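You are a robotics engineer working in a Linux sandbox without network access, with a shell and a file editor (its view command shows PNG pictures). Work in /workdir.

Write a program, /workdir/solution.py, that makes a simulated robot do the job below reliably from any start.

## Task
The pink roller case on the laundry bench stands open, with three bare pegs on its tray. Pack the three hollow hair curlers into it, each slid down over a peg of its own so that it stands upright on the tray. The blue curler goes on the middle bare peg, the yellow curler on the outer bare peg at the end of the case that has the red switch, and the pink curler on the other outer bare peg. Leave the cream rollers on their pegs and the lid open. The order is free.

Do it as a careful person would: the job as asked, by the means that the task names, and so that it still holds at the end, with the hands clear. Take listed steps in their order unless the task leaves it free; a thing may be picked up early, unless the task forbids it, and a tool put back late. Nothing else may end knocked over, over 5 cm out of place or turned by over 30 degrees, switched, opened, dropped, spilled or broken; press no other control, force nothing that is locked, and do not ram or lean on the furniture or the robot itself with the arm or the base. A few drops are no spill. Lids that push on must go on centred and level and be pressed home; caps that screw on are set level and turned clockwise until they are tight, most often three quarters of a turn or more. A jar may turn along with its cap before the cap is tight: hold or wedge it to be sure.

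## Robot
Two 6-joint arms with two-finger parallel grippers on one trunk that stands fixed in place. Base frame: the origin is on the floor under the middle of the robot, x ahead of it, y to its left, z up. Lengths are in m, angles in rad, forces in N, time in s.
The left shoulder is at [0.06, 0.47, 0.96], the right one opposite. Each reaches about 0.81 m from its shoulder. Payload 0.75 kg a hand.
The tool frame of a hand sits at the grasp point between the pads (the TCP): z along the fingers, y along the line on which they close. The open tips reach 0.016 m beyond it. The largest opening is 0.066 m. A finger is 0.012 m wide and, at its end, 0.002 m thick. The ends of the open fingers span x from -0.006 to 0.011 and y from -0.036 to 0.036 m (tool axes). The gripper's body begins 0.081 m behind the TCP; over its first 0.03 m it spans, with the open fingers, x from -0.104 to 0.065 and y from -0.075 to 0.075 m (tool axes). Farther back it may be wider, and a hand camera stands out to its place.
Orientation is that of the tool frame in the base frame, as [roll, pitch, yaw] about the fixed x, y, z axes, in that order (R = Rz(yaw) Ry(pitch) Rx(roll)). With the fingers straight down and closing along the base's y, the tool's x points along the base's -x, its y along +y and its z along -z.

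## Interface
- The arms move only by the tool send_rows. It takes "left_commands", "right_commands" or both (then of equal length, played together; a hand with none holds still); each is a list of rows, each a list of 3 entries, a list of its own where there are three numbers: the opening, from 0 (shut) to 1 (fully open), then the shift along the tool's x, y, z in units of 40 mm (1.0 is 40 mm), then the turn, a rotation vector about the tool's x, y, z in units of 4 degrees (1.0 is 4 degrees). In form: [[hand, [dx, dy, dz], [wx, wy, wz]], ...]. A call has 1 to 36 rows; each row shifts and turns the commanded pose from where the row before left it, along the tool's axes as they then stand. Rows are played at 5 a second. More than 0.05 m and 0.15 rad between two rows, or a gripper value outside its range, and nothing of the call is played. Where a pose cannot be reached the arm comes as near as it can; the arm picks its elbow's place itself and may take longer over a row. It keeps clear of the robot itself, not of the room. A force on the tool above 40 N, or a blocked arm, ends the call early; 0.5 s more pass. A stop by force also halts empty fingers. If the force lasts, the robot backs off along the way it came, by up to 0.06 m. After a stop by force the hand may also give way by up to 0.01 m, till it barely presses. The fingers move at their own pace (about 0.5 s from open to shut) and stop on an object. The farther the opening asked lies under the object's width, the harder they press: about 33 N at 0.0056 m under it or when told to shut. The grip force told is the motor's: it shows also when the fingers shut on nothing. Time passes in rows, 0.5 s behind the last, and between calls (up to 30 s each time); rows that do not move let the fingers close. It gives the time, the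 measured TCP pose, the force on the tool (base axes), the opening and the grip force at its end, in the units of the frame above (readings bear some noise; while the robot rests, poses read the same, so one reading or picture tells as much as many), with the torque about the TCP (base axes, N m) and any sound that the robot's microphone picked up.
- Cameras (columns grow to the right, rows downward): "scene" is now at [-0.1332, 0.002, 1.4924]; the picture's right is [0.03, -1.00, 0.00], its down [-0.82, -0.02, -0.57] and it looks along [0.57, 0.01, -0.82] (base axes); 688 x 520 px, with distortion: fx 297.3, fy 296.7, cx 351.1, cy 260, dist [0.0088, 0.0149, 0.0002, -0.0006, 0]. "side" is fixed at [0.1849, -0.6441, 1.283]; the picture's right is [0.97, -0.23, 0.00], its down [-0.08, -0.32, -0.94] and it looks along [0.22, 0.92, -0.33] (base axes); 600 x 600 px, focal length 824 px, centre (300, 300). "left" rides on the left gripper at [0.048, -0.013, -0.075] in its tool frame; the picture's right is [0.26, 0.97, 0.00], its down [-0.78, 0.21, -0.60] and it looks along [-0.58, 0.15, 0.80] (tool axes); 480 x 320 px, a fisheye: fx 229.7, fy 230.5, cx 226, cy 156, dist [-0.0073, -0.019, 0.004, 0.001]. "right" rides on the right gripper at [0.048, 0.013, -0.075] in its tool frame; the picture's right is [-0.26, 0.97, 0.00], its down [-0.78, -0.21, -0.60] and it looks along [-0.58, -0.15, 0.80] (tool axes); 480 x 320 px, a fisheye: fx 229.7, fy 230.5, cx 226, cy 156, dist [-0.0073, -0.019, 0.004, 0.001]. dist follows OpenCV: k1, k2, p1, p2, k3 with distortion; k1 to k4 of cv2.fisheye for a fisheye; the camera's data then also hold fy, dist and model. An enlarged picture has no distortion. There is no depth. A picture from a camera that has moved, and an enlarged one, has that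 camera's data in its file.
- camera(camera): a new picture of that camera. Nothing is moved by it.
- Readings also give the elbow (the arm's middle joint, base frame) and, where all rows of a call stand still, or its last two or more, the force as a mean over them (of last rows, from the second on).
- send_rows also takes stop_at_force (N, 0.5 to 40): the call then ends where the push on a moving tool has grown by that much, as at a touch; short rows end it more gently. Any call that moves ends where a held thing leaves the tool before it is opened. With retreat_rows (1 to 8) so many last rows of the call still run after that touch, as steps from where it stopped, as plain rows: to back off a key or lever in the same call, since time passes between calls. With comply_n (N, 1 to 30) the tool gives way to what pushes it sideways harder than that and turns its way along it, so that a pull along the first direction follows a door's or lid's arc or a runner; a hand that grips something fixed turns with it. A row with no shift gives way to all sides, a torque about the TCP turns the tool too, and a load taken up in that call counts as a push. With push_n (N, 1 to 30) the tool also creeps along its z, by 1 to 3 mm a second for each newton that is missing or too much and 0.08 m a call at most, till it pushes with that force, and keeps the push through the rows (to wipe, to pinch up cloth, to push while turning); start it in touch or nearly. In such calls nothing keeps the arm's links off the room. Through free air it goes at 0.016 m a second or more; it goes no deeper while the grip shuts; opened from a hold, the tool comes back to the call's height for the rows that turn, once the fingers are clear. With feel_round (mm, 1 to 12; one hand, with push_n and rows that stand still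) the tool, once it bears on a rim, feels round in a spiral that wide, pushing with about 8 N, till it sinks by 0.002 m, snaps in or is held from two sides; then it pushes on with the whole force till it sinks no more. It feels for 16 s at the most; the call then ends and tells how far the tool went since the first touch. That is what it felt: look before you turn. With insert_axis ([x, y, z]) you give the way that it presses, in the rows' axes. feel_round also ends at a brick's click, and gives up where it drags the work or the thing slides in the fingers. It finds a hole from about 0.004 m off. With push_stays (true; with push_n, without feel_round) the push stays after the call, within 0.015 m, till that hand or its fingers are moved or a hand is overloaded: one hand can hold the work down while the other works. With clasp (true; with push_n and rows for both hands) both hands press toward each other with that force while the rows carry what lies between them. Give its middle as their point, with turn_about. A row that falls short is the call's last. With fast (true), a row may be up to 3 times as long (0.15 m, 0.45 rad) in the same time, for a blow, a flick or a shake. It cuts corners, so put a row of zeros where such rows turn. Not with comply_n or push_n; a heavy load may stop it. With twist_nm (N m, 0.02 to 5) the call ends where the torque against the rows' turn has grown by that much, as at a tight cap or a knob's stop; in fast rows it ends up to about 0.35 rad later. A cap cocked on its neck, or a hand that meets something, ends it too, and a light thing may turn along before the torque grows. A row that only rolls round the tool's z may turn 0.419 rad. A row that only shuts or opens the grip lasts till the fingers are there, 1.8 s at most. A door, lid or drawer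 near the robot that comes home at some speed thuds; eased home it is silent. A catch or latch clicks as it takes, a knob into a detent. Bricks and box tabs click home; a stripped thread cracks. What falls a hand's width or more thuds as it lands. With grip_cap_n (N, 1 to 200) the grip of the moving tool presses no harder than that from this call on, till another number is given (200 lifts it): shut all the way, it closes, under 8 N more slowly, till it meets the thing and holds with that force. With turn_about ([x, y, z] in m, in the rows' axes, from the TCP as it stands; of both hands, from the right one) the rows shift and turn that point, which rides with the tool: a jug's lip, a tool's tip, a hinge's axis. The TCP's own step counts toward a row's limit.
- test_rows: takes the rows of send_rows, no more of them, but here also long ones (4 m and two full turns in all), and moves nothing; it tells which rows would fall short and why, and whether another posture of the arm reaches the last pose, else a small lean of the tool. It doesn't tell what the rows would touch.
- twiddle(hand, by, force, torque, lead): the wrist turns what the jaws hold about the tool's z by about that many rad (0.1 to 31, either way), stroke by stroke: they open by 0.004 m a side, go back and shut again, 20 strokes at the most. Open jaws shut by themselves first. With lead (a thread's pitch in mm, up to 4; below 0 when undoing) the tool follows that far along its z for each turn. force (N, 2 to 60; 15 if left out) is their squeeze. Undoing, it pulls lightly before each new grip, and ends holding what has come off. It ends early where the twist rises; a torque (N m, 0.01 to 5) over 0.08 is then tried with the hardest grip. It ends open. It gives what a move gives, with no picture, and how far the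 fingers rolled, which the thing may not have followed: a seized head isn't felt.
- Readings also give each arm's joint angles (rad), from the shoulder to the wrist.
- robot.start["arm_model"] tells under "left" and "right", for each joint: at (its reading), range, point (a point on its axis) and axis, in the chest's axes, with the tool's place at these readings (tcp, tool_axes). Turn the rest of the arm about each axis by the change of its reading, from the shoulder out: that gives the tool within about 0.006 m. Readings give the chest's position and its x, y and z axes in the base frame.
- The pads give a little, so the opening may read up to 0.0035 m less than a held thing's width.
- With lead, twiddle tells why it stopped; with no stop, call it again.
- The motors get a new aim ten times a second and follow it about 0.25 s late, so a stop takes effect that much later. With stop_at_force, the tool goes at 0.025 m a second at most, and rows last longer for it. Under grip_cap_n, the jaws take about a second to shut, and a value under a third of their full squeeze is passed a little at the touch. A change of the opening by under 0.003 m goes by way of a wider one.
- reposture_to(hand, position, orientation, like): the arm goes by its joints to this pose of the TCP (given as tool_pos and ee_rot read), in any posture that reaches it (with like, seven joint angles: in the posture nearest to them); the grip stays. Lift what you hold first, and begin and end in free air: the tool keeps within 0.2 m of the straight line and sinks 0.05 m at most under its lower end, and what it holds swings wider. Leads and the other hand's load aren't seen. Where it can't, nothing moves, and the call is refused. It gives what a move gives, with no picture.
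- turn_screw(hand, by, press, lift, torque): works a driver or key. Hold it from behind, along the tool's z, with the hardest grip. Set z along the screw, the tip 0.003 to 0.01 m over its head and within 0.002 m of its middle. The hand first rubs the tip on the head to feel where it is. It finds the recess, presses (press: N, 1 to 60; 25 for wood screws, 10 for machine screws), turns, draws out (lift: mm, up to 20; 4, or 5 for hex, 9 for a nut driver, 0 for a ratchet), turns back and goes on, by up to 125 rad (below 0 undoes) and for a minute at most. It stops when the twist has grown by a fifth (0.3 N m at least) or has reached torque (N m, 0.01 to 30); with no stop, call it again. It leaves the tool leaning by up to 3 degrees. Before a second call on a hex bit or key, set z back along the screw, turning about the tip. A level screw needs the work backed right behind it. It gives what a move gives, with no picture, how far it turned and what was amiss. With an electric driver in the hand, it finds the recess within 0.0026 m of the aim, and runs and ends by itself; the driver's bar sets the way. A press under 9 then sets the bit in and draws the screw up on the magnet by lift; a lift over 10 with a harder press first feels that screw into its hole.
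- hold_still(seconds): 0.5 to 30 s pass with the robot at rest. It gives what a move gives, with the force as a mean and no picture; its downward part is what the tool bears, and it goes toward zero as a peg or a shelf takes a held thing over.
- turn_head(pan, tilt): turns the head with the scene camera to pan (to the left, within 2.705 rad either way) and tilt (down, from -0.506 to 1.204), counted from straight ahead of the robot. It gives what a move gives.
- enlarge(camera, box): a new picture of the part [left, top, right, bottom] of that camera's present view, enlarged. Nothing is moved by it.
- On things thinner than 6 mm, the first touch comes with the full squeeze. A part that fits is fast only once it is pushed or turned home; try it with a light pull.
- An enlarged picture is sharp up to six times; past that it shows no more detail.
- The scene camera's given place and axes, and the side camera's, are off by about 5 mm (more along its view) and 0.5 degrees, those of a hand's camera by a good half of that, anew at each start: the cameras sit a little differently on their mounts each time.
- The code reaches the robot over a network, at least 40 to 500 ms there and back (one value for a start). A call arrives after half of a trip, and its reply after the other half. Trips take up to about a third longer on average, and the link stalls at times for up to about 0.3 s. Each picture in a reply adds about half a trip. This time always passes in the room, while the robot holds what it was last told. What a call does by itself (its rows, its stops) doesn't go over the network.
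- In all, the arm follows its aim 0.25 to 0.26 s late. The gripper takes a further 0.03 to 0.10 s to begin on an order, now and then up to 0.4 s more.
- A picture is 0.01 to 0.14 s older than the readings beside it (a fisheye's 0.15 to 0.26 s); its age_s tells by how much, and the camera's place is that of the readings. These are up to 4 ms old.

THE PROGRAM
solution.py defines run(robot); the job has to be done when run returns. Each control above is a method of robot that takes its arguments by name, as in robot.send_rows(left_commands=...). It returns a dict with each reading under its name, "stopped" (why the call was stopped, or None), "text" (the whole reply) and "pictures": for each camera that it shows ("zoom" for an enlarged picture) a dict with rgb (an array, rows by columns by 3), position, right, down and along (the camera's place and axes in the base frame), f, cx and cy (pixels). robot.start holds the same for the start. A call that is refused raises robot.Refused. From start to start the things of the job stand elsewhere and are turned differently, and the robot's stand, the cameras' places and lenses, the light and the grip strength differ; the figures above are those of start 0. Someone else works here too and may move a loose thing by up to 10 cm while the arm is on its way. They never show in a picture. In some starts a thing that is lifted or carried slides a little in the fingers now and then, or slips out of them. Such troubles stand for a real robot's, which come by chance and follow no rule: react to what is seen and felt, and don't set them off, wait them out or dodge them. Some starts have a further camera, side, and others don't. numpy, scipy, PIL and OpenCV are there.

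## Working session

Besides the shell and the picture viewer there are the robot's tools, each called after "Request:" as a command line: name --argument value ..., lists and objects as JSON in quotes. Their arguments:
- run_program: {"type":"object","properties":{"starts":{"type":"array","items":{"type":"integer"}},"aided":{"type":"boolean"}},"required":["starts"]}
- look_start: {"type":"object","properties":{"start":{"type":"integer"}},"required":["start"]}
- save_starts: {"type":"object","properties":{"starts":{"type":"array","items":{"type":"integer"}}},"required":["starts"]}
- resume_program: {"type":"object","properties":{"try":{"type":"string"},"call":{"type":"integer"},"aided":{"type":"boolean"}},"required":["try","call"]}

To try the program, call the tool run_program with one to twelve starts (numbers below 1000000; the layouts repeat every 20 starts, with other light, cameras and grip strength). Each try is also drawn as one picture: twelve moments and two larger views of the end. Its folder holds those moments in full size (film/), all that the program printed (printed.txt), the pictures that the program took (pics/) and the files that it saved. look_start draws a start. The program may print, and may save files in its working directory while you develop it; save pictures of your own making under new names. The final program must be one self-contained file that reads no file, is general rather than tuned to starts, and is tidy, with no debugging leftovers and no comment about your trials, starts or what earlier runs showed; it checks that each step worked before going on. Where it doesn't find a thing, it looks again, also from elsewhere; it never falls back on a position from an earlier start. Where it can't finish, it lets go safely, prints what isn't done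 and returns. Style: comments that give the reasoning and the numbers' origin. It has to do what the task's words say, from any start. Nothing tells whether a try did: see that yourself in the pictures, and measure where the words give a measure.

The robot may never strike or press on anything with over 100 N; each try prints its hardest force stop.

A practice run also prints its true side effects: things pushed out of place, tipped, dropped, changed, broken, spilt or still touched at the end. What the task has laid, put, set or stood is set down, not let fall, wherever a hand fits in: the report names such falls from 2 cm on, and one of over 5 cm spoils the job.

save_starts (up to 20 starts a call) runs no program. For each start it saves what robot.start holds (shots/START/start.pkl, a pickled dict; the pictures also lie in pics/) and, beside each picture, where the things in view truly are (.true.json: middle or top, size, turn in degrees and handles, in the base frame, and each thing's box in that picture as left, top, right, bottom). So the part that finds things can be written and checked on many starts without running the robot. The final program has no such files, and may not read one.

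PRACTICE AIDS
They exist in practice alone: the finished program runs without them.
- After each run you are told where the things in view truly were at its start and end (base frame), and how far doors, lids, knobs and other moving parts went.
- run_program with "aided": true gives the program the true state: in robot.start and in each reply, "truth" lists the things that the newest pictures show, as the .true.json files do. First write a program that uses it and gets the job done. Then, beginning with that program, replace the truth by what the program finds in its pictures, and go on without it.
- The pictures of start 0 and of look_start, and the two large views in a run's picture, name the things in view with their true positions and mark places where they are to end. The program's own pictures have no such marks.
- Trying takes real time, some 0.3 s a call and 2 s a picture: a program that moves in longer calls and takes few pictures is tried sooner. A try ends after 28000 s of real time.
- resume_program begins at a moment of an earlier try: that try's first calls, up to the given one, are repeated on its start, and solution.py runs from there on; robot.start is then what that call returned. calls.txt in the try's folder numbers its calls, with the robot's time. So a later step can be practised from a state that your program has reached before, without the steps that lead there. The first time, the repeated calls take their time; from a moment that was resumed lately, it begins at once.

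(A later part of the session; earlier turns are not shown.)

```bash
cd /workdir && ls && cat mk.sh && wc -l src/*.py solution.py
```

```text
dev.py
ed.py
exlib.py
grid.py
inj_drop.py
inj_mix.py
inj_topple.py
kin.py
meas.py
mk.sh
mont.py
pics
rall.sh
rec.py
replay.py
replay_old.py
runs
shots
sol.py
solution.py
src
src_old
start0
summ.py
t1.py
t10.py
t11.py
t12.py
t13.py
t14.py
t15.py
t16.py
t17.py
t18.py
t19.py
t2.py
t3.py
t4.py
t5.py
t6.py
t7.py
t8.py
t9.py
v
cd /workdir; cat src/p*.py > solution.py; for f in "$@"; do cat $f >> solution.py; done; python3 -c "import solution"
   134 src/p1_geom.py
   370 src/p2_vision.py
   131 src/p3_search.py
   219 src/p4_arm.py
   167 src/p5_plan.py
   130 src/p6_scene.py
   215 src/p7_job.py
  1404 solution.py
  2770 total
```

```bash
cd /workdir && cat src/p1_*.py src/p2_*.py
```

```text
"""Pack the three hair curlers onto the bare pegs of the roller case.

A curler has only 6 mm of play around its peg, while the arms' readings are off
by up to 10 mm and 6 degrees. So all work is done in the case's own frame, and
each picture is tied to that frame by fitting the case's outline to it.

Each round, the head camera finds the case and the curlers. One hand then takes
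one curler to its peg, steered by its own camera, which also shows how the
curler sits in the fingers. Whatever goes wrong ends the round, and the next
round starts from what is then seen.
"""

import itertools
from collections import Counter, namedtuple
from functools import cache, partial

import cv2
import numpy as np
from scipy.spatial.transform import Rotation

# ------------------------------------------------------------------ shapes
# All sizes are in metres and were measured in enlarged pictures.

CURLER_LENGTH = 0.062
CURLER_RADIUS = 0.0166          # mean over the twelve-sided rim
CURLER_WAIST = 0.0161           # mean over the ribs and grooves of its side
CURLER_BORE = 0.0127
LYING_HEIGHT = 0.015            # of its axis, when it lies on a flat

# The case's frame lies at the foot of the middle bare peg: x points to the
# cream rollers, y along the row of pegs, z up.
PEG_YS = (-0.07, 0.0, 0.07)
PEG_RADIUS, PEG_HEIGHT, PEG_CHAMFER = 0.0057, 0.040, 0.002
ROLLER_X, ROLLER_RADIUS, ROLLER_HEIGHT = 0.072, 0.0163, 0.058
CAP_RADIUS, CAP_BOTTOM, DOT_RADIUS = 0.017, 0.051, 0.0058
BENCH_Z = -0.040
SWITCH_X, SWITCH_Y, SWITCH_Z = -0.060, 0.045, -0.003
SWITCH_ROOM = (0.015, 0.015, 0.010)             # half its size, and 4 mm to spare

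Box = namedtuple("Box", "low high rounding")
Cylinder = namedtuple("Cylinder", "foot axis length radius")

TRAY = Box((-0.044, -0.12, BENCH_Z), (0.116, 0.12, 0.0), 0.0113)
BACK_WALL = Box((0.106, -0.1195, -0.01), (0.116, 0.1195, 0.0738), 0.0045)
CONSOLE = Box((-0.076, -0.07, BENCH_Z), (-0.044, 0.07, -0.010), 0.006)

# The open lid, in a frame on its hinge that leans back with it.
LID = Box((-0.075, -0.12, 0.015), (0.003, 0.12, 0.175), 0.0)
LID_HINGE, LID_LEAN = (0.116, 0.0, 0.075), np.radians(25)

# Other things stand on the bench from 0.11 m left of the case on. The hands keep out of there.
LEFT_CLUTTER = Box((-0.2, 0.23, BENCH_Z), (0.4, 0.6, 0.08), 0.0)

X, Y, Z = np.eye(3)


# ------------------------------------------------------------------- poses
# A pose is a 4 x 4 matrix. A twist is a shift followed by a rotation vector.

def unit(v):
    return v / np.maximum(np.linalg.norm(v, axis=-1, keepdims=True), 1e-12)


def make_pose(place=(0, 0, 0), axes=np.eye(3)):
    pose = np.eye(4)
    pose[:3, :3], pose[:3, 3] = axes, place
    return pose


def inverse(pose):
    return make_pose(-pose[:3, :3].T @ pose[:3, 3], pose[:3, :3].T)


def apply(pose, points):
    return np.asarray(points) @ pose[:3, :3].T + pose[:3, 3]


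def turn(vector):
    return cv2.Rodrigues(np.asarray(vector, float))[0]


def twisted(pose, twist):
    """The pose shifted, and turned about its own origin, in the parent's axes."""
    return make_pose(pose[:3, 3] + twist[:3], turn(twist[3:]) @ pose[:3, :3])


def twist_between(start, end):
    rotation = Rotation.from_matrix(end[:3, :3] @ start[:3, :3].T).as_rotvec()
    return np.r_[end[:3, 3] - start[:3, 3], rotation]


def shifted(pose, shift):
    return make_pose(pose[:3, 3] + shift, pose[:3, :3])


def axes_around(z, x_hint=X):
    """Axes with this z, and with x as near to the hint as it can be."""
    z = unit(z)
    if abs(z @ unit(x_hint)) > 0.99:
        x_hint = np.roll(x_hint, 1)
    y = unit(np.cross(z, x_hint))
    return np.column_stack([np.cross(y, z), y, z])


def angle_between(a, b):
    return np.arccos(np.clip(unit(a) @ unit(b), -1, 1))


def heading(angle):
    return np.array([np.cos(angle), np.sin(angle), 0.0])


def tilt_of(curler):
    return np.arccos(min(abs(curler[2, 2]), 1.0))


def is_upright(curler):
    return tilt_of(curler) < np.radians(8)


def standing_at(spot):
    return make_pose(spot + CURLER_LENGTH / 2 * Z)


def curler_solid(pose, margin=0.0):
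    """A curler's pose has its origin in the curler's middle and z along the tube."""
    half = CURLER_LENGTH / 2 + margin
    return Cylinder(apply(pose, -half * Z), pose[:3, 2], 2 * half, CURLER_RADIUS + margin)


def curler_solids(curlers, without=None, margin=0.0):
    return [curler_solid(pose, margin) for colour, pose in curlers.items() if colour != without]


# ---------------------------------------------------------------- pictures
# Colours are judged by weighted sums of log(R), log(G) and log(B). A step in
# such a sum across an edge does not change with brightness or colour cast.

BRIGHT = np.array([1.0, 1.0, 1.0]) / 3
PINK = np.array([1.0, -2.0, 1.0])
RED = np.array([1.0, -1.0, 0.0])
YELLOW = np.array([0.0, 1.0, -1.0])
BLUE = np.array([-1.0, 0.0, 1.0])
CURLER_TINTS = {"blue": BLUE, "yellow": YELLOW, "pink": PINK}
CURLER_EDGES = {"blue": BLUE - 0.4 * BRIGHT,    # in the hand's shadow it is more dark than blue
                "yellow": 1.5 * YELLOW,         # the bench's wood is yellowish too
                "pink": PINK}
ANY_STEP = np.zeros(3)          # marks an edge whose sign is not known
DARK_LEVEL = 12.0               # added before the logarithm, to quieten the grain


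class View:
    """One picture with its lens, its given pose and its colour gradients."""

    def __init__(self, picture):
        axes = np.column_stack([picture["right"], picture["down"], picture["along"]])
        self.pose = make_pose(picture["position"], Rotation.from_matrix(axes).as_matrix())
        self.focal = np.array([picture["f"], picture.get("fy", picture["f"])])
        self.centre = np.array([picture["cx"], picture["cy"]]) - 0.5
        self.fisheye = picture.get("model") == "fisheye"
        self.dist = np.asarray(picture.get("dist", np.zeros(5)), float)
        self.rgb = cv2.GaussianBlur(np.asarray(picture["rgb"], np.float32), (0, 0), 0.9)
        self.size = np.array(self.rgb.shape[1::-1])
        self.logs = np.log(self.rgb + DARK_LEVEL)
        # Dividing by a wider blur keeps an edge from creeping to its dark side.
        level = cv2.GaussianBlur(self.rgb, (0, 0), 2.5) + DARK_LEVEL
        self.gradient = [cv2.Sobel(self.rgb, -1, dx, 1 - dx, scale=1 / 8) / level for dx in (1, 0)]
        self.usable = np.zeros(self.rgb.shape[:2], np.uint8)
        self.usable[3:-3, 3:-3] = 1
        if self.fisheye:        # its image circle ends 1.08 rad off the axis
            rows, columns = np.indices(self.usable.shape)
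            radius = np.hypot(columns - self.centre[0], rows - self.centre[1])
            self.usable[radius > 1.03 * self.focal[0]] = 0

    def project(self, points):
        """Pixels of points given in the camera's own frame."""
        points = np.asarray(points, float)
        flat, depth = points[..., :2], points[..., 2:]
        if self.fisheye:
            angle = np.arctan2(np.linalg.norm(flat, axis=-1, keepdims=True), depth)
            flat = unit(flat) * angle * np.polyval(np.r_[self.dist[3::-1], 1], angle ** 2)
        else:                   # the tangential terms stay under half a pixel
            flat = flat / np.maximum(depth, 1e-3)
            square = np.minimum((flat ** 2).sum(-1, keepdims=True), 4)
            flat = flat * np.polyval([self.dist[4], self.dist[1], self.dist[0], 1], square)
        return flat * self.focal + self.centre

    def rays(self, pixels):
        """Unit rays through pixels, in the camera's own frame."""
        flat = ((np.asarray(pixels, float) - self.centre) / self.focal).reshape(-1, 1, 2)
        lens = cv2.fisheye if self.fisheye else cv2
        flat = lens.undistortPoints(flat, np.eye(3), self.dist)[:, 0]
        return unit(np.c_[flat, np.ones(len(flat))])

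    def at(self, image, pixels):
        spot = np.clip(np.round(pixels), 0, self.size - 1).astype(int)
        return image[spot[..., 1], spot[..., 0]]

    def shows(self, pixels):
        return self.at(self.usable, pixels) > 0

    def hide(self, points, margin=5):
        """Leave out the part of the picture that a convex body covers."""
        hull = cv2.convexHull(np.round(self.project(points)).astype(np.int32))
        cv2.fillConvexPoly(self.usable, hull, 0)
        cv2.polylines(self.usable, [hull], True, 0, 2 * margin)

    def steps(self, pixels, normals, tints):
        """How steeply each edge's tint falls along its normal at pixels[edge, sample]."""
        where = pixels.astype(np.float32)
        dx, dy = (cv2.remap(g, where, None, cv2.INTER_LINEAR) for g in self.gradient)
        nx, ny = normals[:, 0, None, None], normals[:, 1, None, None]
        across, along = dx * nx + dy * ny, dx * ny - dy * nx
        # An edge that crosses the expected one counts for less.
        step = (-np.einsum("nkc,nc->nk", across, tints)
                - 0.7 * np.abs(np.einsum("nkc,nc->nk", along, tints)))
        unsigned = ~tints.any(axis=1)
        step[unsigned] = 0.4 * (np.linalg.norm(across[unsigned], axis=-1)
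                                - np.linalg.norm(along[unsigned], axis=-1))
        return np.maximum(step, 0)


# ---------------------------------------------------------------- outlines
# An outline lists points on the edges that a thing shows to an eye, as an
# array [point, 4, 3]: place, direction of the edge, direction from the inner
# side to the outer, and the tint that is stronger on the inner side.

EDGE_SPACING = 0.002


def edge_points(places, along, outward, tint):
    return np.stack(np.broadcast_arrays(places, along, outward, tint), axis=1)


def line_edge(start, end, outward, tint, spacing=EDGE_SPACING):
    count = max(2, round(np.linalg.norm(end - start) / spacing))
    shares = (np.arange(count)[:, None] + 0.5) / count
    return edge_points(start + shares * (end - start), unit(end - start), outward, tint)


def circle_edge(centre, radius, tint, spacing=EDGE_SPACING):
    angles = np.linspace(0, 2 * np.pi, round(2 * np.pi * radius / spacing), endpoint=False)
    outward = np.c_[np.cos(angles), np.sin(angles), 0 * angles]
    return edge_points(centre + radius * outward, np.cross(Z, outward), outward, tint)


def faces(edge, eye):
    """Which points of a circle's edge lie on the side that is turned to the eye."""
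    return ((eye - edge[:, 0]) * edge[:, 2]).sum(1) > 0


def grazing_normals(eye, point, axis, radius):
    """The two normals of a cylinder along which the eye's rays graze it."""
    offset = eye - point - axis * ((eye - point) @ axis)
    cosine = min(radius / np.linalg.norm(offset), 1.0)
    toward, aside = unit(offset), np.cross(axis, unit(offset))
    return [cosine * toward + sign * np.sqrt(1 - cosine ** 2) * aside for sign in (1, -1)]


def side_edges(eye, start, end, radius, tint):
    normals = grazing_normals(eye, start, unit(end - start), radius)
    return np.vstack([line_edge(start + radius * n, end + radius * n, n, tint) for n in normals])


def box_edges(eye, box, tint):
    """The silhouette of a box with rounded edges."""
    core = np.array([box.low, box.high]) + box.rounding * np.array([[1], [-1]])
    edges = []
    for k, side_i, side_j in itertools.product(range(3), (0, 1), (0, 1)):
        i, j, axis = (k + 1) % 3, (k + 2) % 3, np.eye(3)[k]
        start = core[0].copy()
        start[i], start[j] = core[side_i, i], core[side_j, j]
        end = start + axis * (core[1, k] - core[0, k])
        for n in grazing_normals(eye, start, axis, box.rounding):
            if (n[i] > 0) == side_i and (n[j] > 0) == side_j:
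                bulge = box.rounding * n
                edges.append(line_edge(start + bulge, end + bulge, n, tint, 2.5 * EDGE_SPACING))
    return np.vstack(edges)


def ray_entry(eye, places, solid):
    """Where each ray from the eye (0) through a place (1) enters a solid; inf if never."""
    rays = places - eye
    with np.errstate(divide="ignore", invalid="ignore"):
        if isinstance(solid, Box):
            inset = 0.4 * solid.rounding * np.array([[1], [-1]])
            bounds = (np.array([solid.low, solid.high]) + inset - eye)[:, None] / rays
            near, far = bounds.min(0).max(1), bounds.max(0).min(1)
        else:
            offset = eye - solid.foot
            height, rise = offset @ solid.axis, rays @ solid.axis
            bounds = (np.array([[0], [solid.length]]) - height) / rise
            offset, flat = offset - height * solid.axis, rays - np.outer(rise, solid.axis)
            a, b = (flat ** 2).sum(1), flat @ offset
            root = np.sqrt(b ** 2 - a * (offset @ offset - solid.radius ** 2))
            near = np.maximum(bounds.min(0), (-b - root) / a)
            far = np.minimum(bounds.max(0), (-b + root) / a)
        return np.where((near < far) & (far > 0), near, np.inf)


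def first_entry(eye, places, solids):
    never = np.full(len(places), np.inf)
    return np.min([never] + [ray_entry(eye, places, solid) for solid in solids], axis=0)


def case_solids(margin=0.0):
    pegs = [Cylinder(y * Y, Z, PEG_HEIGHT + margin, PEG_RADIUS + margin) for y in PEG_YS]
    rollers = [Cylinder(ROLLER_X * X + y * Y, Z, ROLLER_HEIGHT + margin, CAP_RADIUS + margin)
               for y in PEG_YS]
    return [TRAY, BACK_WALL, CONSOLE] + rollers + pegs


def case_outline(eye, others=()):
    """The case's edges that the eye sees past other solids, all in the case's frame."""
    own = case_solids(-0.0025)  # shrunk, so that no part hides its own edges
    rim = np.vstack([box_edges(eye, TRAY, PINK), box_edges(eye, CONSOLE, PINK),
                     box_edges(eye, BACK_WALL, PINK - 0.3 * BRIGHT)])
    edges = [rim[np.isinf(first_entry(eye, rim[:, 0], own))]]   # pink on pink shows no edge
    cream = 0.3 * BRIGHT - PINK
    for y in PEG_YS:
        roller, peg = ROLLER_X * X + y * Y, y * Y
        foot = circle_edge(roller, ROLLER_RADIUS, -PINK)
        cap = circle_edge(roller + CAP_BOTTOM * Z, CAP_RADIUS, -cream)
        shoulder = peg + (PEG_HEIGHT - PEG_CHAMFER) * Z
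        tip = circle_edge(shoulder, PEG_RADIUS, cream, EDGE_SPACING / 2)
        edges += [foot[faces(foot, eye)], cap[faces(cap, eye)], tip[~faces(tip, eye)],
                  side_edges(eye, roller, roller + (CAP_BOTTOM - 0.004) * Z, ROLLER_RADIUS, cream),
                  circle_edge(roller + ROLLER_HEIGHT * Z, DOT_RADIUS, RED),
                  side_edges(eye, peg + 0.012 * Z, shoulder, PEG_RADIUS, ANY_STEP)]
    edges = np.vstack(edges)
    return edges[first_entry(eye, edges[:, 0], own + list(others)) > 1]


def curler_outline(eye, colour, pose, others=()):
    """A curler's visible edges. These and the eye are in its frame, the rest in the case's."""
    half, tint = CURLER_LENGTH / 2 * Z, CURLER_EDGES[colour]
    edges = [side_edges(eye, -half, half, CURLER_WAIST, tint)]
    for end in (half, -half):
        rim = circle_edge(end, CURLER_RADIUS, tint)
        openness = unit(eye - end) @ unit(end)
        edges.append(rim[faces(rim, eye) == (openness <= 0)])
        if openness > 0.2:      # the dark mouth is wide enough to be seen
            edges.append(circle_edge(end, CURLER_BORE, -0.6 * BRIGHT))
    edges = np.vstack(edges)
    eye, places = apply(pose, eye), apply(pose, edges[:, 0])
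    case_at = first_entry(eye, places, case_solids(-0.0025))
    if colour == "pink":        # before the pink case only the shading tells them apart
        edges[np.isfinite(case_at) & (edges[:, 3] == tint).all(1), 3] = ANY_STEP
    return edges[np.minimum(case_at, first_entry(eye, places, others)) > 1]


def landmark_outline(eye, curlers, packed):
    """The outline of the case together with the curlers that are packed, in the case's frame."""
    edges = [case_outline(eye, curler_solids(curlers, margin=0.003))]
    for colour in packed:
        pose, others = curlers[colour], curler_solids(curlers, colour, 0.002)
        own = curler_outline(apply(inverse(pose), eye), colour, pose, others)
        own[:, :3] = own[:, :3] @ pose[:3, :3].T
        own[:, 0] += pose[:3, 3]
        edges.append(own)
    return np.vstack(edges)


def finger_outline(_eye):
    """The silhouette of the fully open fingers in the hand's camera, in the tool's frame."""
    edges = []
    for side in (1, -1):
        back, tip_back, tip_front, tip_outer, outer = np.array([
            (-0.0161, 0.0370, -0.025), (-0.0015, 0.0330, 0.016), (0.0076, 0.0330, 0.016),
            (0.0076, 0.0367, 0.016), (0.0162, 0.0536, -0.025)]) * [1, side, 1]
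        edges += [line_edge(back, tip_back, -X, -BRIGHT),
                  line_edge(tip_back, tip_front, Z, -BRIGHT, EDGE_SPACING / 2),
                  line_edge(tip_outer, outer, X + side * Y, -BRIGHT)]
    return np.vstack(edges)


# ----------------------------------------------------------- outline fitting

Fit = namedtuple("Fit", "pose information matched shown")
CLEAR_STEP = 0.04       # per pixel; the grain alone gives about a quarter of this
EDGE_SCATTER = 1.5      # pixels; wider than one point's, since neighbours err alike


def edge_worth(step):
    return step ** 2 / (step ** 2 + CLEAR_STEP ** 2)


def project_outline(view, pose, outline):
    """Pixels and outward normals in the picture of an outline at a pose in the camera's frame."""
    pixels, ahead, outside = (view.project(apply(pose, outline[:, 0] + 1e-4 * step))
                              for step in (0, outline[:, 1], outline[:, 2]))
    normals = unit((ahead - pixels)[:, ::-1] * [1, -1])
    flip = ((outside - pixels) * normals).sum(1, keepdims=True) < 0
    return pixels, np.where(flip, -normals, normals)


def nearest_edges(view, pixels, normals, tints, reach):
    """For each point, the offset along its normal to the likeliest edge, and that edge's worth."""
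    offsets = np.arange(-np.ceil(2 * reach + 1), np.ceil(2 * reach + 1) + 0.1, 0.5)
    lines = pixels[:, None] + offsets[:, None] * normals[:, None]
    step = view.steps(lines, normals, tints)
    before, middle, after = step[:, :-2], step[:, 1:-1], step[:, 2:]
    peak = (middle > before) & (middle >= after) & view.shows(lines[:, 1:-1])
    worth = peak * edge_worth(middle)
    best = np.argmax(worth * middle ** 0.3 * np.exp(-0.5 * (offsets[1:-1] / reach) ** 2), axis=1)
    pick = np.arange(len(best)), best
    bend = np.minimum(before[pick] - 2 * middle[pick] + after[pick], -1e-9)
    fraction = np.clip(0.5 * (before[pick] - after[pick]) / bend, -1, 1)
    return offsets[best + 1] + 0.5 * fraction, worth[pick]


def pixel_slopes(view, pose, places):
    """How the pixels of a thing's points move with a twist of its pose: [point, 2, 6]."""
    points = apply(pose, places)
    moved = view.project(points[:, None] + 1e-5 * np.eye(3)) - view.project(points)[:, None]
    slopes = moved.transpose(0, 2, 1) / 1e-5
    return np.concatenate([slopes, np.cross((points - pose[:3, 3])[:, None], slopes)], axis=2)


def refine(view, outline_from, pose, guess, spread, reaches=(6, 4, 4, 3, 2, 2, 1.5, 1.5)):
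    """Pull an outline from a pose onto the picture's edges, searching ever more narrowly."""
    stiffness = np.linalg.inv(spread)
    for reach in reaches:
        outline = outline_from(inverse(pose)[:3, 3])
        pixels, normals = project_outline(view, pose, outline)
        shown = view.shows(pixels)
        if shown.sum() < 10:
            return Fit(guess, np.zeros((6, 6)), 0.0, int(shown.sum()))
        outline, pixels, normals = outline[shown], pixels[shown], normals[shown]
        offsets, worth = nearest_edges(view, pixels, normals, outline[:, 3], reach)
        slopes = np.einsum("nd,ndk->nk", normals, pixel_slopes(view, pose, outline[:, 0]))
        pull, twist = stiffness @ twist_between(pose, guess), np.zeros(6)
        for width in (reach, 0.5 * reach, 0.5 * reach):
            weights = worth / (1 + ((offsets - slopes @ twist) / width) ** 2) / EDGE_SCATTER ** 2
            information = slopes.T @ (weights[:, None] * slopes)
            twist = np.linalg.solve(information + stiffness, slopes.T @ (weights * offsets) + pull)
        pose = twisted(pose, twist)
    matched = worth @ np.exp(-0.5 * (offsets - slopes @ twist) ** 2)
    faint = ~outline[:, 3].any(axis=1)          # only about half of such edges show at all
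    return Fit(pose, information, matched, len(outline) - 0.3 * faint.sum())


def stencil_scores(view, spots, normals, outline):
    """How many of an outline's points lie on edges, for each placing in spots[point, placing]."""
    return edge_worth(view.steps(spots, normals, outline[:, 3]) * view.shows(spots)).sum(0)


def best_scored(scored_poses, count):
    return [pose for _, pose in sorted(scored_poses, key=lambda entry: -entry[0])[:count]]


def rough_poses(view, outline_from, guess, spread, tries):
    """Likely poses within a spread. Each drawn pose is slid over the picture as a stencil."""
    draws = np.random.default_rng(0).multivariate_normal(np.zeros(6), spread, tries)
    draws[0] = 0
    middle = outline_from(inverse(guess)[:3, 3])[:, 0]
    middle = middle[view.shows(view.project(apply(guess, middle)))]
    slopes = pixel_slopes(view, guess, [middle.mean(0) if len(middle) else np.zeros(3)])[0]
    slide_spread = slopes @ spread @ slopes.T + np.eye(2)
    gain = spread @ slopes.T @ np.linalg.inv(slide_spread)
    limits = np.minimum(3 * np.sqrt(np.diag(slide_spread)), 90) // 3 * 3
    slides = np.array(list(itertools.product(*(np.arange(-n, n + 1, 3) for n in limits))))
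    found = []
    for draw in draws:
        draw = draw - gain @ slopes @ draw      # sliding covers this part of it
        pose = twisted(guess, draw)
        outline = outline_from(inverse(pose)[:3, 3])
        outline = outline[::len(outline) // 150 + 1]
        if len(outline) == 0:
            continue
        pixels, normals = project_outline(view, pose, outline)
        scores = stencil_scores(view, pixels[:, None] + slides, normals, outline) / len(outline)
        found.append((scores.max(), twisted(guess, draw + gain @ slides[scores.argmax()])))
    return best_scored(found, 4)


def fit_outline(view, outline_from, guess, spread, tries=8):
    """The best pose of a thing in the camera's frame, given a guess and its covariance."""
    def merit(fit):
        twist = twist_between(guess, fit.pose)
        return fit.matched - 0.5 * twist @ np.linalg.solve(spread, twist)

    starts = [guess] + rough_poses(view, outline_from, guess, spread, tries)
    return max((refine(view, outline_from, pose, guess, spread) for pose in starts), key=merit)


def lever(offset):
    """Maps a twist about a point to the same motion's twist about point + offset."""
    matrix = np.eye(6)
    matrix[:3, 3:] = np.cross(np.eye(3), offset).T
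    return matrix


def in_axes(axes):
    """Maps a twist given along these axes to the parent's axes."""
    return np.kron(np.eye(2), axes)


def spread_of(shift, angle, axes=np.eye(3)):
    """The covariance of a twist with these deviations along and about the axes."""
    root = in_axes(axes) * np.r_[np.broadcast_to(shift, 3), np.broadcast_to(angle, 3)]
    return root @ root.T
```

```bash
cd /workdir && cat src/p3_*.py src/p4_*.py src/p5_*.py
```

```text
# ------------------------------------------------------------------ searching

# A thing puts 0.5 to 0.9 of its outline on edges. Clutter gives about 0.2 at any one place, but
# somewhere in a whole picture it matches up to half of a curler, or 65 of its 150 points.
GOOD_SHARE, SURE_SHARE, CHANCE_MATCH = 0.4, 0.6, 65
TRULY_RED = 0.5         # the rollers' dots and the switch have 0.7 to 1.0 of this tint, pink 0.25


def is_good(fit, least):
    return fit.matched >= max(least, GOOD_SHARE * fit.shown)


def is_sure(fit):
    return fit is not None and fit.matched > max(CHANCE_MATCH, SURE_SHARE * fit.shown)


def tint_map(view, tint):
    """How much more of a tint each pixel has than the picture's typical pixel."""
    values = view.logs @ tint
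    return values - np.percentile(values[view.usable > 0], 30 if tint is PINK else 50)


def blob_centres(mask, least_area, most):
    _, _, stats, centres = cv2.connectedComponentsWithStats(mask.astype(np.uint8))
    areas = stats[1:, cv2.CC_STAT_AREA]
    return [centres[1 + i] for i in np.argsort(-areas)[:most] if areas[i] >= least_area]


def pink_patches(view):
    """Where in a wide picture the case may be."""
    mask = (tint_map(view, PINK) > 0.25) & (tint_map(view, RED) < 0.6)
    mask = cv2.morphologyEx(mask.astype(np.uint8), cv2.MORPH_CLOSE, np.ones((5, 5)))
    return blob_centres(cv2.erode(mask, np.ones((5, 5))), 200, 2)


def case_guesses(view):
    """Poses of the case (base frame) that fit three red dots in an even row: the rollers' tops."""
    dots = blob_centres(tint_map(view, RED) > TRULY_RED, 15, 12)
    for left, middle, right in itertools.permutations(dots, 3):
        if np.linalg.norm((left + right) / 2 - middle) > 0.06 * np.linalg.norm(left - right):
            continue
        rays = view.rays([left, right]) @ view.pose[:3, :3].T
        rays /= -rays[:, 2:]                    # the row is level, and its length is known
        ends = view.pose[:3, 3] + rays * np.ptp(PEG_YS) / np.linalg.norm(rays[0] - rays[1])
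        axes = axes_around(Z, np.cross(ends[0] - ends[1], Z))
        if axes[:, 0] @ rays.mean(0) > 0:       # from behind, the lid would be in the way
            yield make_pose(ends.mean(0) - axes @ (ROLLER_X, 0, ROLLER_HEIGHT), axes)


def switch_side(view, camera):
    """+1 or -1 for the case's end that has the red switch; 0 if neither shows it."""
    redness, patch = tint_map(view, RED), np.mgrid[-2:3, -2:3, 0:1].reshape(3, -1).T * 0.003
    found = {}
    for side in (1, -1):
        pixels = view.project(apply(inverse(camera), patch + (SWITCH_X, side * SWITCH_Y, SWITCH_Z)))
        found[side] = (view.at(redness, pixels[view.shows(pixels)]) > TRULY_RED).sum() >= 5
    return int(found[1]) - int(found[-1])


def resting_height(places, axis):
    """Height of a curler's middle when it rests with this axis over places in the case's frame."""
    heights = []
    for along in np.linspace(-0.5, 0.5, 5) * CURLER_LENGTH:
        under = (places + along * axis)[:, :2]
        ground = np.full(len(places), BENCH_Z)
        for box in (CONSOLE, TRAY):
            ground[((under > box.low[:2]) & (under < box.high[:2])).all(1)] = box.high[2]
        heights.append(ground + LYING_HEIGHT * np.hypot(*axis[:2]) - along * axis[2])
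    return np.max(heights, axis=0)


def gap_under(curler):
    return curler[2, 3] - resting_height(curler[None, :3, 3], curler[:3, 2])[0]


def curler_guesses(view, camera, colour, axes, others):
    """Scored poses of a curler that rests with one of these axes: stencils slid over its colour."""
    to_camera = inverse(camera)
    tinted = cv2.dilate(tint_map(view, CURLER_TINTS[colour]), np.ones((9, 9))) > 0.35
    leftmost = LEFT_CLUTTER.low[1] - CURLER_RADIUS
    grid = np.mgrid[-0.3:0.25:0.0025, -0.35:leftmost:0.0025, 0:1].reshape(3, -1).T
    for axis in axes:
        places = grid + np.outer(resting_height(grid, axis), Z)
        centres = view.project(apply(to_camera, places))
        likely = view.shows(centres) & view.at(tinted, centres)
        places, centres = places[likely], centres[likely]
        cells = np.floor(places / 0.04) @ (1, 100, 10000)
        for cell in np.unique(cells):           # within 4 cm the outline hardly changes
            members = np.flatnonzero(cells == cell)
            pose = make_pose(places[members].mean(0), axes_around(axis))
            outline = curler_outline(apply(inverse(pose), camera[:3, 3]), colour, pose, others)[::2]
            if len(outline) < 20:
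                continue
            pixels, normals = project_outline(view, to_camera @ pose, outline)
            spots = pixels[:, None] + centres[members] - view.project(apply(to_camera, pose[:3, 3]))
            scores = stencil_scores(view, spots, normals, outline)
            yield scores.max(), make_pose(places[members[scores.argmax()]], pose[:3, :3])


def tinted_share(view, pose, colour):
    """How much of a curler's body, at a pose in the camera's frame, shows its colour."""
    aside = unit(np.cross(Z, inverse(pose)[:3, 3]))
    body = [z * Z + a * aside for z in np.linspace(-0.025, 0.025, 9) for a in (-0.01, 0, 0.01)]
    pixels = view.project(apply(pose, body))
    tinted = view.at(tint_map(view, CURLER_TINTS[colour]), pixels[view.shows(pixels)]) > 0.25
    return tinted.sum() / max(len(tinted), 1)


# Ways to rest: the axes to try, and how far a fit may turn from them.
STANDING = [Z], 0.02
LYING = [heading(angle) for angle in np.radians(range(0, 180, 12))], (0.1, 0.1, 0.15)


def find_curler(view, camera, colour, others, ways=(STANDING, LYING)):
    """The best fit, with its pose in the case's frame, of a curler that rests anywhere in view."""
    to_camera, best = inverse(camera), None
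    for axes, angle in ways:
        spread = spread_of((0.01, 0.01, 0.001), angle, to_camera[:3, :3])
        for pose in best_scored(curler_guesses(view, camera, colour, axes, others), 6):
            outline = partial(curler_outline, colour=colour, pose=pose, others=others)
            fit = refine(view, outline, to_camera @ pose, to_camera @ pose, spread)
            # A thing of another size fits only by floating nearer or sinking farther away.
            if (is_good(fit, best.matched if best else CHANCE_MATCH)
                    and tinted_share(view, fit.pose, colour) > 0.5
                    and abs(gap_under(camera @ fit.pose)) < 0.005):
                best = fit._replace(pose=camera @ fit.pose)
        if is_sure(best):
            break
    return best


# -------------------------------------------------------------------- the arm

FULL_OPENING = 0.066
ROW_SHIFT, ROW_TURN, ROW_TIME, ROWS_PER_CALL = 0.04, np.radians(4), 0.2, 36
BRISK, STEADY, GENTLE = 0.15, 0.08, 0.03        # m/s
TURN_RATE = 0.55                                # rad/s, three quarters of what rows allow
LINE_POINTS, SWING_POINTS = 16, 25              # about a centimetre apart on the longest moves

# A joint sticks until its command leads it by about this much (rad, from the
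# shoulder out). Left alone, that would put the tool up to 15 mm off.
STICKING_LEAD = np.array([0.002, 0.014, 0.006, 0.002, 0.003, 0.002])


class Setback(Exception):
    """A step did not work; the job looks afresh and tries again."""


class Blocked(Exception):
    """An arm cannot get through what should be free air; the job ends."""


def finger_corners(opening, side):
    """Corners of a finger's cross-sections from its tip up, in the tool's frame: [3, 4, 3]."""
    sections = [(0.016, (-0.002, 0.008), (0.0, 0.003)),
                (-0.05, (-0.027, 0.026), (0.006, 0.030)),
                (-0.07, (-0.02, 0.02), (0.006, 0.028))]
    return np.array([[(x, side * (opening / 2 + y), z) for x in xs for y in ys]
                     for z, xs, ys in sections])


class Arm:
    """One arm with its camera. Its true pose is the reading plus an error that pictures reveal.

    A "pose" is the true tool in the case's frame, a "reading" the read tool in the base
    frame, and a "path" an array of joint angles, one row for each point along it.
    """

    def __init__(self, robot, side):
        self.robot, self.side = robot, side
        start, model = robot.start, robot.start["arm_model"][side]
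        chest = make_pose(start["chest position"], np.transpose(start["chest axes"]))
        joints = apply(chest, [model["point"][i] for i in (1, 3, 5)] + [model["tcp"]])
        self.shoulder = joints[0]
        self.lengths = np.linalg.norm(np.diff(joints, axis=0), axis=1)
        self._read(start)
        self.mount = inverse(self.reading) @ View(start["pictures"][side]).pose     # its camera
        self.mount_checked = False
        self.case = np.eye(4)                   # the case in the base frame
        self.error = np.zeros(6)                # twist from the read to the true tool
        self.error_spread = spread_of(0.012, 0.05)
        self.lead = np.zeros(6)
        self.asked_opening = FULL_OPENING
        self.parked = False

    def _read(self, reply):
        axes = Rotation.from_euler("xyz", reply[f"{self.side}_ee_rot"]).as_matrix()
        self.reading = make_pose(reply[f"{self.side}_tool_pos"], axes)
        self.opening = reply[f"{self.side}_opening"]

    @property
    def holding(self):
        """A curler is 29 to 34 mm across, and the pads give by up to 3.5 mm."""
        return self.asked_opening == 0 and 0.022 < self.opening < 0.038

    @property
    def pose(self):
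        return self.pose_for(self.reading)

    def pose_for(self, reading):
        return inverse(self.case) @ twisted(reading, self.error)

    def reading_for(self, pose):
        return twisted(self.case @ pose, -self.error)

    def angles(self, reading):
        """Swing, upper arm's dip, elbow's bend, forearm's roll, wrist's bend and tool's roll."""
        upper, fore, hand = self.lengths
        wrist = reading[:3, 3] - hand * reading[:3, 2] - self.shoulder
        cosine = (wrist @ wrist - upper ** 2 - fore ** 2) / (2 * upper * fore)
        bend = np.arccos(np.clip(cosine, -1, 1))
        swing = np.arctan2(wrist[1], wrist[0])
        dip = (-np.arctan2(wrist[2], np.hypot(*wrist[:2]))
               - np.arctan2(fore * np.sin(bend), upper + fore * np.cos(bend)))
        rest = (turn(swing * Z) @ turn((dip + bend) * Y)).T @ reading[:3, :3] @ turn(-np.pi / 2 * Y)
        return np.array([swing, dip, bend, np.arctan2(rest[1, 0], -rest[2, 0]),
                         np.arccos(np.clip(rest[0, 0], -1, 1)), np.arctan2(rest[0, 1], rest[0, 2])])

    def reading_at(self, angles):
        upper = turn(angles[0] * Z) @ turn(angles[1] * Y)
        fore = upper @ turn(angles[2] * Y)
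        hand = fore @ turn(angles[3] * X) @ turn(angles[4] * Y) @ turn(angles[5] * X)
        place = self.shoulder + self.lengths @ [upper[:, 0], fore[:, 0], hand[:, 0]]
        return make_pose(place, hand @ turn(np.pi / 2 * Y))

    def line(self, pose):
        """The path straight from here to a pose."""
        twist = twist_between(self.reading, self.reading_for(pose))
        return np.array([self.angles(twisted(self.reading, share * twist))
                         for share in np.linspace(0, 1, LINE_POINTS)])

    def swing(self, reading, via=None):
        """The path that turns all joints evenly, so that none passes its limit on the way."""
        first = [self.angles(self.reading)] if via is None else self.line(via)
        return np.vstack([first, np.linspace(first[-1], self.angles(reading), SWING_POINTS)[1:]])

    def _send(self, rows):
        hand = self.asked_opening / FULL_OPENING
        rows = [[hand, list(row[:3] / ROW_SHIFT), list(row[3:] / ROW_TURN)] for row in rows]
        reply = self.robot.send_rows(**{f"{self.side}_commands": rows})
        self._read(reply)
        return reply["stopped"]

    def follow(self, path, speed):
        """Go along a path, with each joint's command ahead by enough to overcome its friction."""
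        tools = [self.reading_at(angles) for angles in path]
        steps = np.array([twist_between(a, b) for a, b in zip(tools, tools[1:])])
        shifts, turns = np.linalg.norm(steps.reshape(-1, 2, 3), axis=2).T
        due = np.cumsum(np.r_[0, np.maximum(shifts / speed, turns / TURN_RATE)]) / ROW_TIME
        # The last two rows are short, so that the arm does not swing past the end.
        ending = due[-1] - min(due[-1], 1) * np.array([0.5, 0.15, 0])
        moments = np.r_[np.linspace(0, ending[0], int(due[-1]) + 2)[1:-1], ending]
        angles, command, rows = path[0], self.reading_at(path[0] + self.lead), []
        for ahead in np.transpose([np.interp(moments, due, joint) for joint in path.T]):
            # A joint that turns by a quarter of its lead gets all of the lead.
            self.lead = np.clip(self.lead + 8 * (ahead - angles), -STICKING_LEAD, STICKING_LEAD)
            angles, previous, command = ahead, command, self.reading_at(ahead + self.lead)
            rows.append(twist_between(np.eye(4), inverse(previous) @ command))
        rows += [np.zeros(6)] * 2               # pictures lag by up to 0.26 s
        stopped, self.parked = None, False
        while rows and not stopped:
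            stopped, rows = self._send(rows[:ROWS_PER_CALL]), rows[ROWS_PER_CALL:]

        # The error drifts with the posture, and play adds a little at each move.
        drift = min(shifts.sum() / 0.25 + turns.sum(), 1)
        self.error_spread += spread_of(0.001 + 0.004 * drift, 0.003 + 0.015 * drift)
        if stopped:
            self.lead = np.zeros(6)
            raise Setback(f"the {self.side} arm was stopped ({stopped})")
        reached = self.angles(self.reading)
        left_over = np.clip(angles + self.lead - reached, -STICKING_LEAD, STICKING_LEAD)
        sliding = (np.abs(reached - path[0]) > 0.004) & (np.abs(self.lead) >= STICKING_LEAD)
        self.lead = np.where(sliding, self.lead, left_over)

    def move(self, pose, speed=STEADY):
        self.follow(self.line(pose), speed)

    def settle(self, pose, speed=STEADY):
        """Move, and then make up for what the soft joints fell short."""
        self.move(pose, speed)
        for _ in range(2):
            short = np.linalg.norm(self.pose[:3, 3] - pose[:3, 3])
            if short > 0.02:                    # more than friction explains
                raise Setback(f"the {self.side} hand is held back")
            if short > 0.002:
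                self.move(pose, GENTLE)

    def travel(self, path_to, goal, speed=BRISK):
        """Go through free air. Friction alone can trip the force stop, so go on after one."""
        for pace in (speed, STEADY, GENTLE, GENTLE):
            try:
                return self.follow(path_to(goal), pace)
            except Setback as setback:
                reason = str(setback)
        raise Blocked(reason)

    def park(self):
        """Wait high in front of the shoulder, clear of the other arm and of the head's view."""
        if not self.parked:
            out = np.array([0.27, -0.11 * np.sign(self.shoulder[1]), 0.0])
            axes = axes_around(0.3 * unit(out) - Z, -out)
            self.travel(self.swing, make_pose(self.shoulder + out + 0.16 * Z, axes))
            self.parked = True

    def open_to(self, opening):
        """A stop by force halts the fingers as well, so the order is repeated after one."""
        self.asked_opening = opening
        for _ in range(4):
            if not self._send([np.zeros(6)] * 3) and self.opening > opening - 0.004:
                return
        raise Blocked(f"the {self.side} hand's fingers do not move")

    def look(self):
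        """A picture from the hand's camera, with the fingers left out."""
        view = View(self.robot.camera(camera=self.side)["pictures"][self.side])
        if not self.mount_checked and self.opening > FULL_OPENING - 0.001:
            # The camera sits some millimetres off its given place; the fingers show how far.
            guess = inverse(self.mount)
            about = lever(guess[:3, 3])
            spread = about @ spread_of(0.003, 0.005) @ about.T
            fit = fit_outline(view, finger_outline, guess, spread)
            if is_sure(fit):
                self.mount, self.mount_checked = inverse(fit.pose), True
        for side in (1, -1):
            view.hide(apply(inverse(self.mount), finger_corners(self.opening, side).reshape(-1, 3)))
        return view

    def sight(self, view, outline_from, pose, own_spread, least):
        """Fit a thing expected at a pose in the case's frame, and return where it is, or None.

        What differs from the expected is shared between the thing and the arm's error by
        their covariances, as in a Kalman filter.
        """
        to_camera = inverse(self.pose @ self.mount)
        guess = to_camera @ pose
        by_own = in_axes(to_camera[:3, :3])
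        by_error = -by_own @ lever(pose[:3, 3] - self.pose[:3, 3]) @ in_axes(self.case[:3, :3].T)
        spread = by_error @ self.error_spread @ by_error.T + by_own @ own_spread @ by_own.T
        fit = fit_outline(view, outline_from, guess, spread)
        if not is_good(fit, least):
            return None
        gain = self.error_spread @ by_error.T @ np.linalg.inv(spread)
        narrowed = np.linalg.inv(np.linalg.inv(spread) + fit.information)
        correction = gain @ twist_between(guess, fit.pose)
        true_tool = twisted(twisted(self.reading, self.error), correction)
        self.error = twist_between(self.reading, true_tool)
        self.error_spread -= gain @ (spread - narrowed) @ gain.T
        return self.pose @ self.mount @ fit.pose


# ------------------------------------------------------------------- planning
# Neither arm reaches all the pegs with its fingers straight down, so the hand
# holds a curler aslant. The slant, and the side from which the hand comes,
# are chosen for the most room around it and a well bent elbow.

PAD_MIDDLE = np.array([0.003, 0.0, 0.006])      # tool's frame; the fingers meet near their tips
NARROW_OPENING = 0.05   # 8 mm to spare on each side of a curler
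NEAR, FAR = 0.06, 0.15  # how far before a grasp the hand stops to look
LEAST_ROOM = 0.003      # about as closely as the hand can be steered
AMPLE_ROOM = 0.013      # as far as the hand strays on a long move

Hold = namedtuple("Hold", "cost slant height")
Stance = namedtuple("Stance", "cost tool")
Plan = namedtuple("Plan", "cost colour arm hold grip tool spot", defaults=[None] * 6)

# The slant is in degrees off the curler's axis; near 28 the camera sees the most. The height is
# that of the pads above the curler's middle. The hold by the rim is less sure, but there the
# fingertips stay above the tray and the switch, for a curler that stands close to those.
HOLDS = sorted(Hold(((slant - 28) / 20) ** 2 + extra, slant, height)
               for slant in range(20, 80, 5) for height, extra in ((0.012, 0), (0.022, 4)))


def grip_pose(hold, curler):
    """The curler in the tool's frame, with its lower end leaning to the camera's side."""
    slant = np.radians(hold.slant)
    axes = axes_around(-np.sin(slant) * X - np.cos(slant) * Z, Y)
    shallow = 0.0 if is_upright(curler) else 0.004      # keeps the tips off what it lies on
    return make_pose(PAD_MIDDLE + shallow * Z - hold.height * axes[:, 2], axes)


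def backed_off(tool, distance):
    """The tool drawn back in its fingers' plane, rising by 50 degrees or more.

    From there its camera sees the place that it left.
    """
    upward = unit(Z - tool[:3, 1] * tool[2, 1])
    back = -unit(tool[:3, 2] - 0.2 * tool[:3, 0])
    back = unit(back + upward * max(0.0, 1.2 * np.linalg.norm(back[:2]) - back[2]))
    return shifted(tool, distance * back)


def before_lid(tool):
    """The tool brought so far to the front that the hand can turn without meeting the lid."""
    return shifted(tool, min(-0.07 - tool[0, 3], 0.0) * X)


@cache
def hand_points(opening):
    """Points on the hand's edges in the tool's frame: rail, camera, bracket, wrist and fingers."""
    def block(xs, ys, zs):
        return list(itertools.product(xs, ys, zs))

    points = block((-0.02, 0.0, 0.022), np.linspace(-0.077, 0.077, 9), (-0.075,))
    points += block((-0.02, 0.022), (-0.077, 0.077), (-0.1,))
    points += block((0.04, 0.065), (-0.025, 0.0, 0.025), (-0.075, -0.09))
    points += block((-0.115, -0.09, -0.065), (-0.022, 0.0, 0.022), (-0.09,))
    points += block((-0.115, -0.04, 0.025), (-0.025, 0.025), (-0.13,))
    points += block((-0.04, 0.03), (-0.03, 0.03), (-0.2,))
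    for side in (1, -1):
        tip, belly, root = finger_corners(opening, side)
        points += [*np.linspace(tip, belly, 9).reshape(-1, 3), *root]
    return np.array(points)


def curler_points(pose):
    rings = [circle_edge(z * Z, CURLER_RADIUS, ANY_STEP, 0.008)[:, 0]
             for z in np.linspace(-CURLER_LENGTH / 2, CURLER_LENGTH / 2, 3)]
    return apply(pose, np.vstack(rings + [[-CURLER_LENGTH / 2 * Z]]))


def distance_to(points, solid):
    if isinstance(solid, Box):
        beyond = np.maximum(solid.low - points, points - solid.high) + solid.rounding
        return np.linalg.norm(np.maximum(beyond, 0), axis=-1) - solid.rounding
    height = (points - solid.foot) @ solid.axis
    radius = np.linalg.norm(points - solid.foot - height[..., None] * solid.axis, axis=-1)
    return np.hypot(np.maximum(radius - solid.radius, 0), height - np.clip(height, 0, solid.length))


def clearance(tools, points, obstacles):
    """The least room between points on the tool, at any of these poses, and the things around."""
    points = np.vstack([apply(tool, points) for tool in tools])
    in_lid = apply(inverse(make_pose(LID_HINGE, turn(LID_LEAN * Y))), points)
    return min(points[:, 2].min() - BENCH_Z, distance_to(in_lid, LID).min(),
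               *(distance_to(points, solid).min() for solid in case_solids() + obstacles))


def posture_cost(arm, tools):
    """Infinite beyond the joints' limits, and growing as the elbow straightens.

    With the elbow bent by 0.5 rad, friction alone reads as 35 of the 40 N that stop the arm.
    """
    angles = np.array([arm.angles(arm.reading_for(tool)) for tool in tools])
    bend, wrist, roll = angles[:, 2].min(), angles[:, 4], np.abs(angles[:, [3, 5]]).max(0)
    if bend < 0.35 or wrist.min() < 0.25 or wrist.max() > 2.1 or roll[0] > 1.5 or roll[1] > 2.95:
        return np.inf
    return (0.7 / bend) ** 3 + 0.1 * roll[1] ** 2


def way_in(tool):
    return [backed_off(tool, distance) for distance in (0, NEAR / 3, NEAR, FAR)]


def best_stance(arm, curler, grip, obstacles):
    """The cheapest pose of the tool that holds a curler so, among those around its axis."""
    best = Stance(np.inf, None)
    rise = max(PEG_HEIGHT + AMPLE_ROOM + CURLER_LENGTH / 2 - curler[2, 3], 0)
    for angle in np.radians(np.arange(0, 360, 10)):
        tool = curler @ make_pose(axes=turn(angle * Z)) @ inverse(grip)
        if tool[2, 2] > 0 or abs(tool[2, 1]) > 0.35:    # fingers downward, and about level
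            continue
        way = way_in(tool) + [shifted(tool, rise * Z)]
        cost = posture_cost(arm, way) + 10 * tool[2, 1] ** 2
        if cost < best.cost:
            room = clearance(way, hand_points(NARROW_OPENING), obstacles)
            cost += (AMPLE_ROOM / room) ** 2 if room > LEAST_ROOM else np.inf
        if cost < best.cost:
            best = Stance(cost, tool)
    return best


def plan_transfer(scene, curlers, colour, spot, failures):
    """The cheapest way for one hand to take a curler and stand it on a spot."""
    best, goal = Plan(np.inf), standing_at(spot)
    if any(distance_to(curler_points(goal), solid).min() < LEAST_ROOM
           for solid in curler_solids(curlers, colour)):
        return best
    obstacles = scene.fixtures + curler_solids(curlers, colour)
    either_end_up = [curlers[colour], curlers[colour] @ make_pose(axes=turn(np.pi * X))]
    for hold, arm, curler in itertools.product(HOLDS, scene.arms, either_end_up):
        grip = grip_pose(hold, curler)
        cost = hold.cost + failures[colour, arm.side, hold] ** 2        # vary what has failed
        for pose in (curler, goal):
            if cost < best.cost:
                stance = best_stance(arm, pose, grip, obstacles)
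                cost += stance.cost
                tool = stance.tool if pose is curler else tool
        if cost < best.cost:
            best = Plan(cost, colour, arm, hold, grip, tool, spot)
    return best


def choose_transfer(scene, waiting, failures):
    """The first transfer of the order that is the cheapest in all, or None if none can be made."""
    @cache
    def plan(colour, done):
        curlers = {**scene.curlers, **{name: standing_at(scene.pegs[name]) for name in done}}
        return plan_transfer(scene, curlers, colour, scene.pegs[colour], failures)

    orders = [[plan(colour, frozenset(order[:i])) for i, colour in enumerate(order)]
              for order in itertools.permutations(waiting)]
    orders = [plans for plans in orders if plans and plans[0].cost < np.inf]
    if orders:
        return min(orders, key=lambda plans: sum(min(plan.cost, 100) for plan in plans))[0]

    # No hand gets a curler to its peg in one go. Stand one on a free peg, or where a
    # curler stood before, if it can be taken on from there.
    spots = [*scene.pegs.values(), *scene.former_spots.values()]
    for colour, spot in itertools.product(waiting, spots):
        first = plan_transfer(scene, scene.curlers, colour, spot, failures)
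        moved = {**scene.curlers, colour: standing_at(spot)}
        second = plan_transfer(scene, moved, colour, scene.pegs[colour], failures)
        if first.cost + second.cost < np.inf:
            return first
    return None
```

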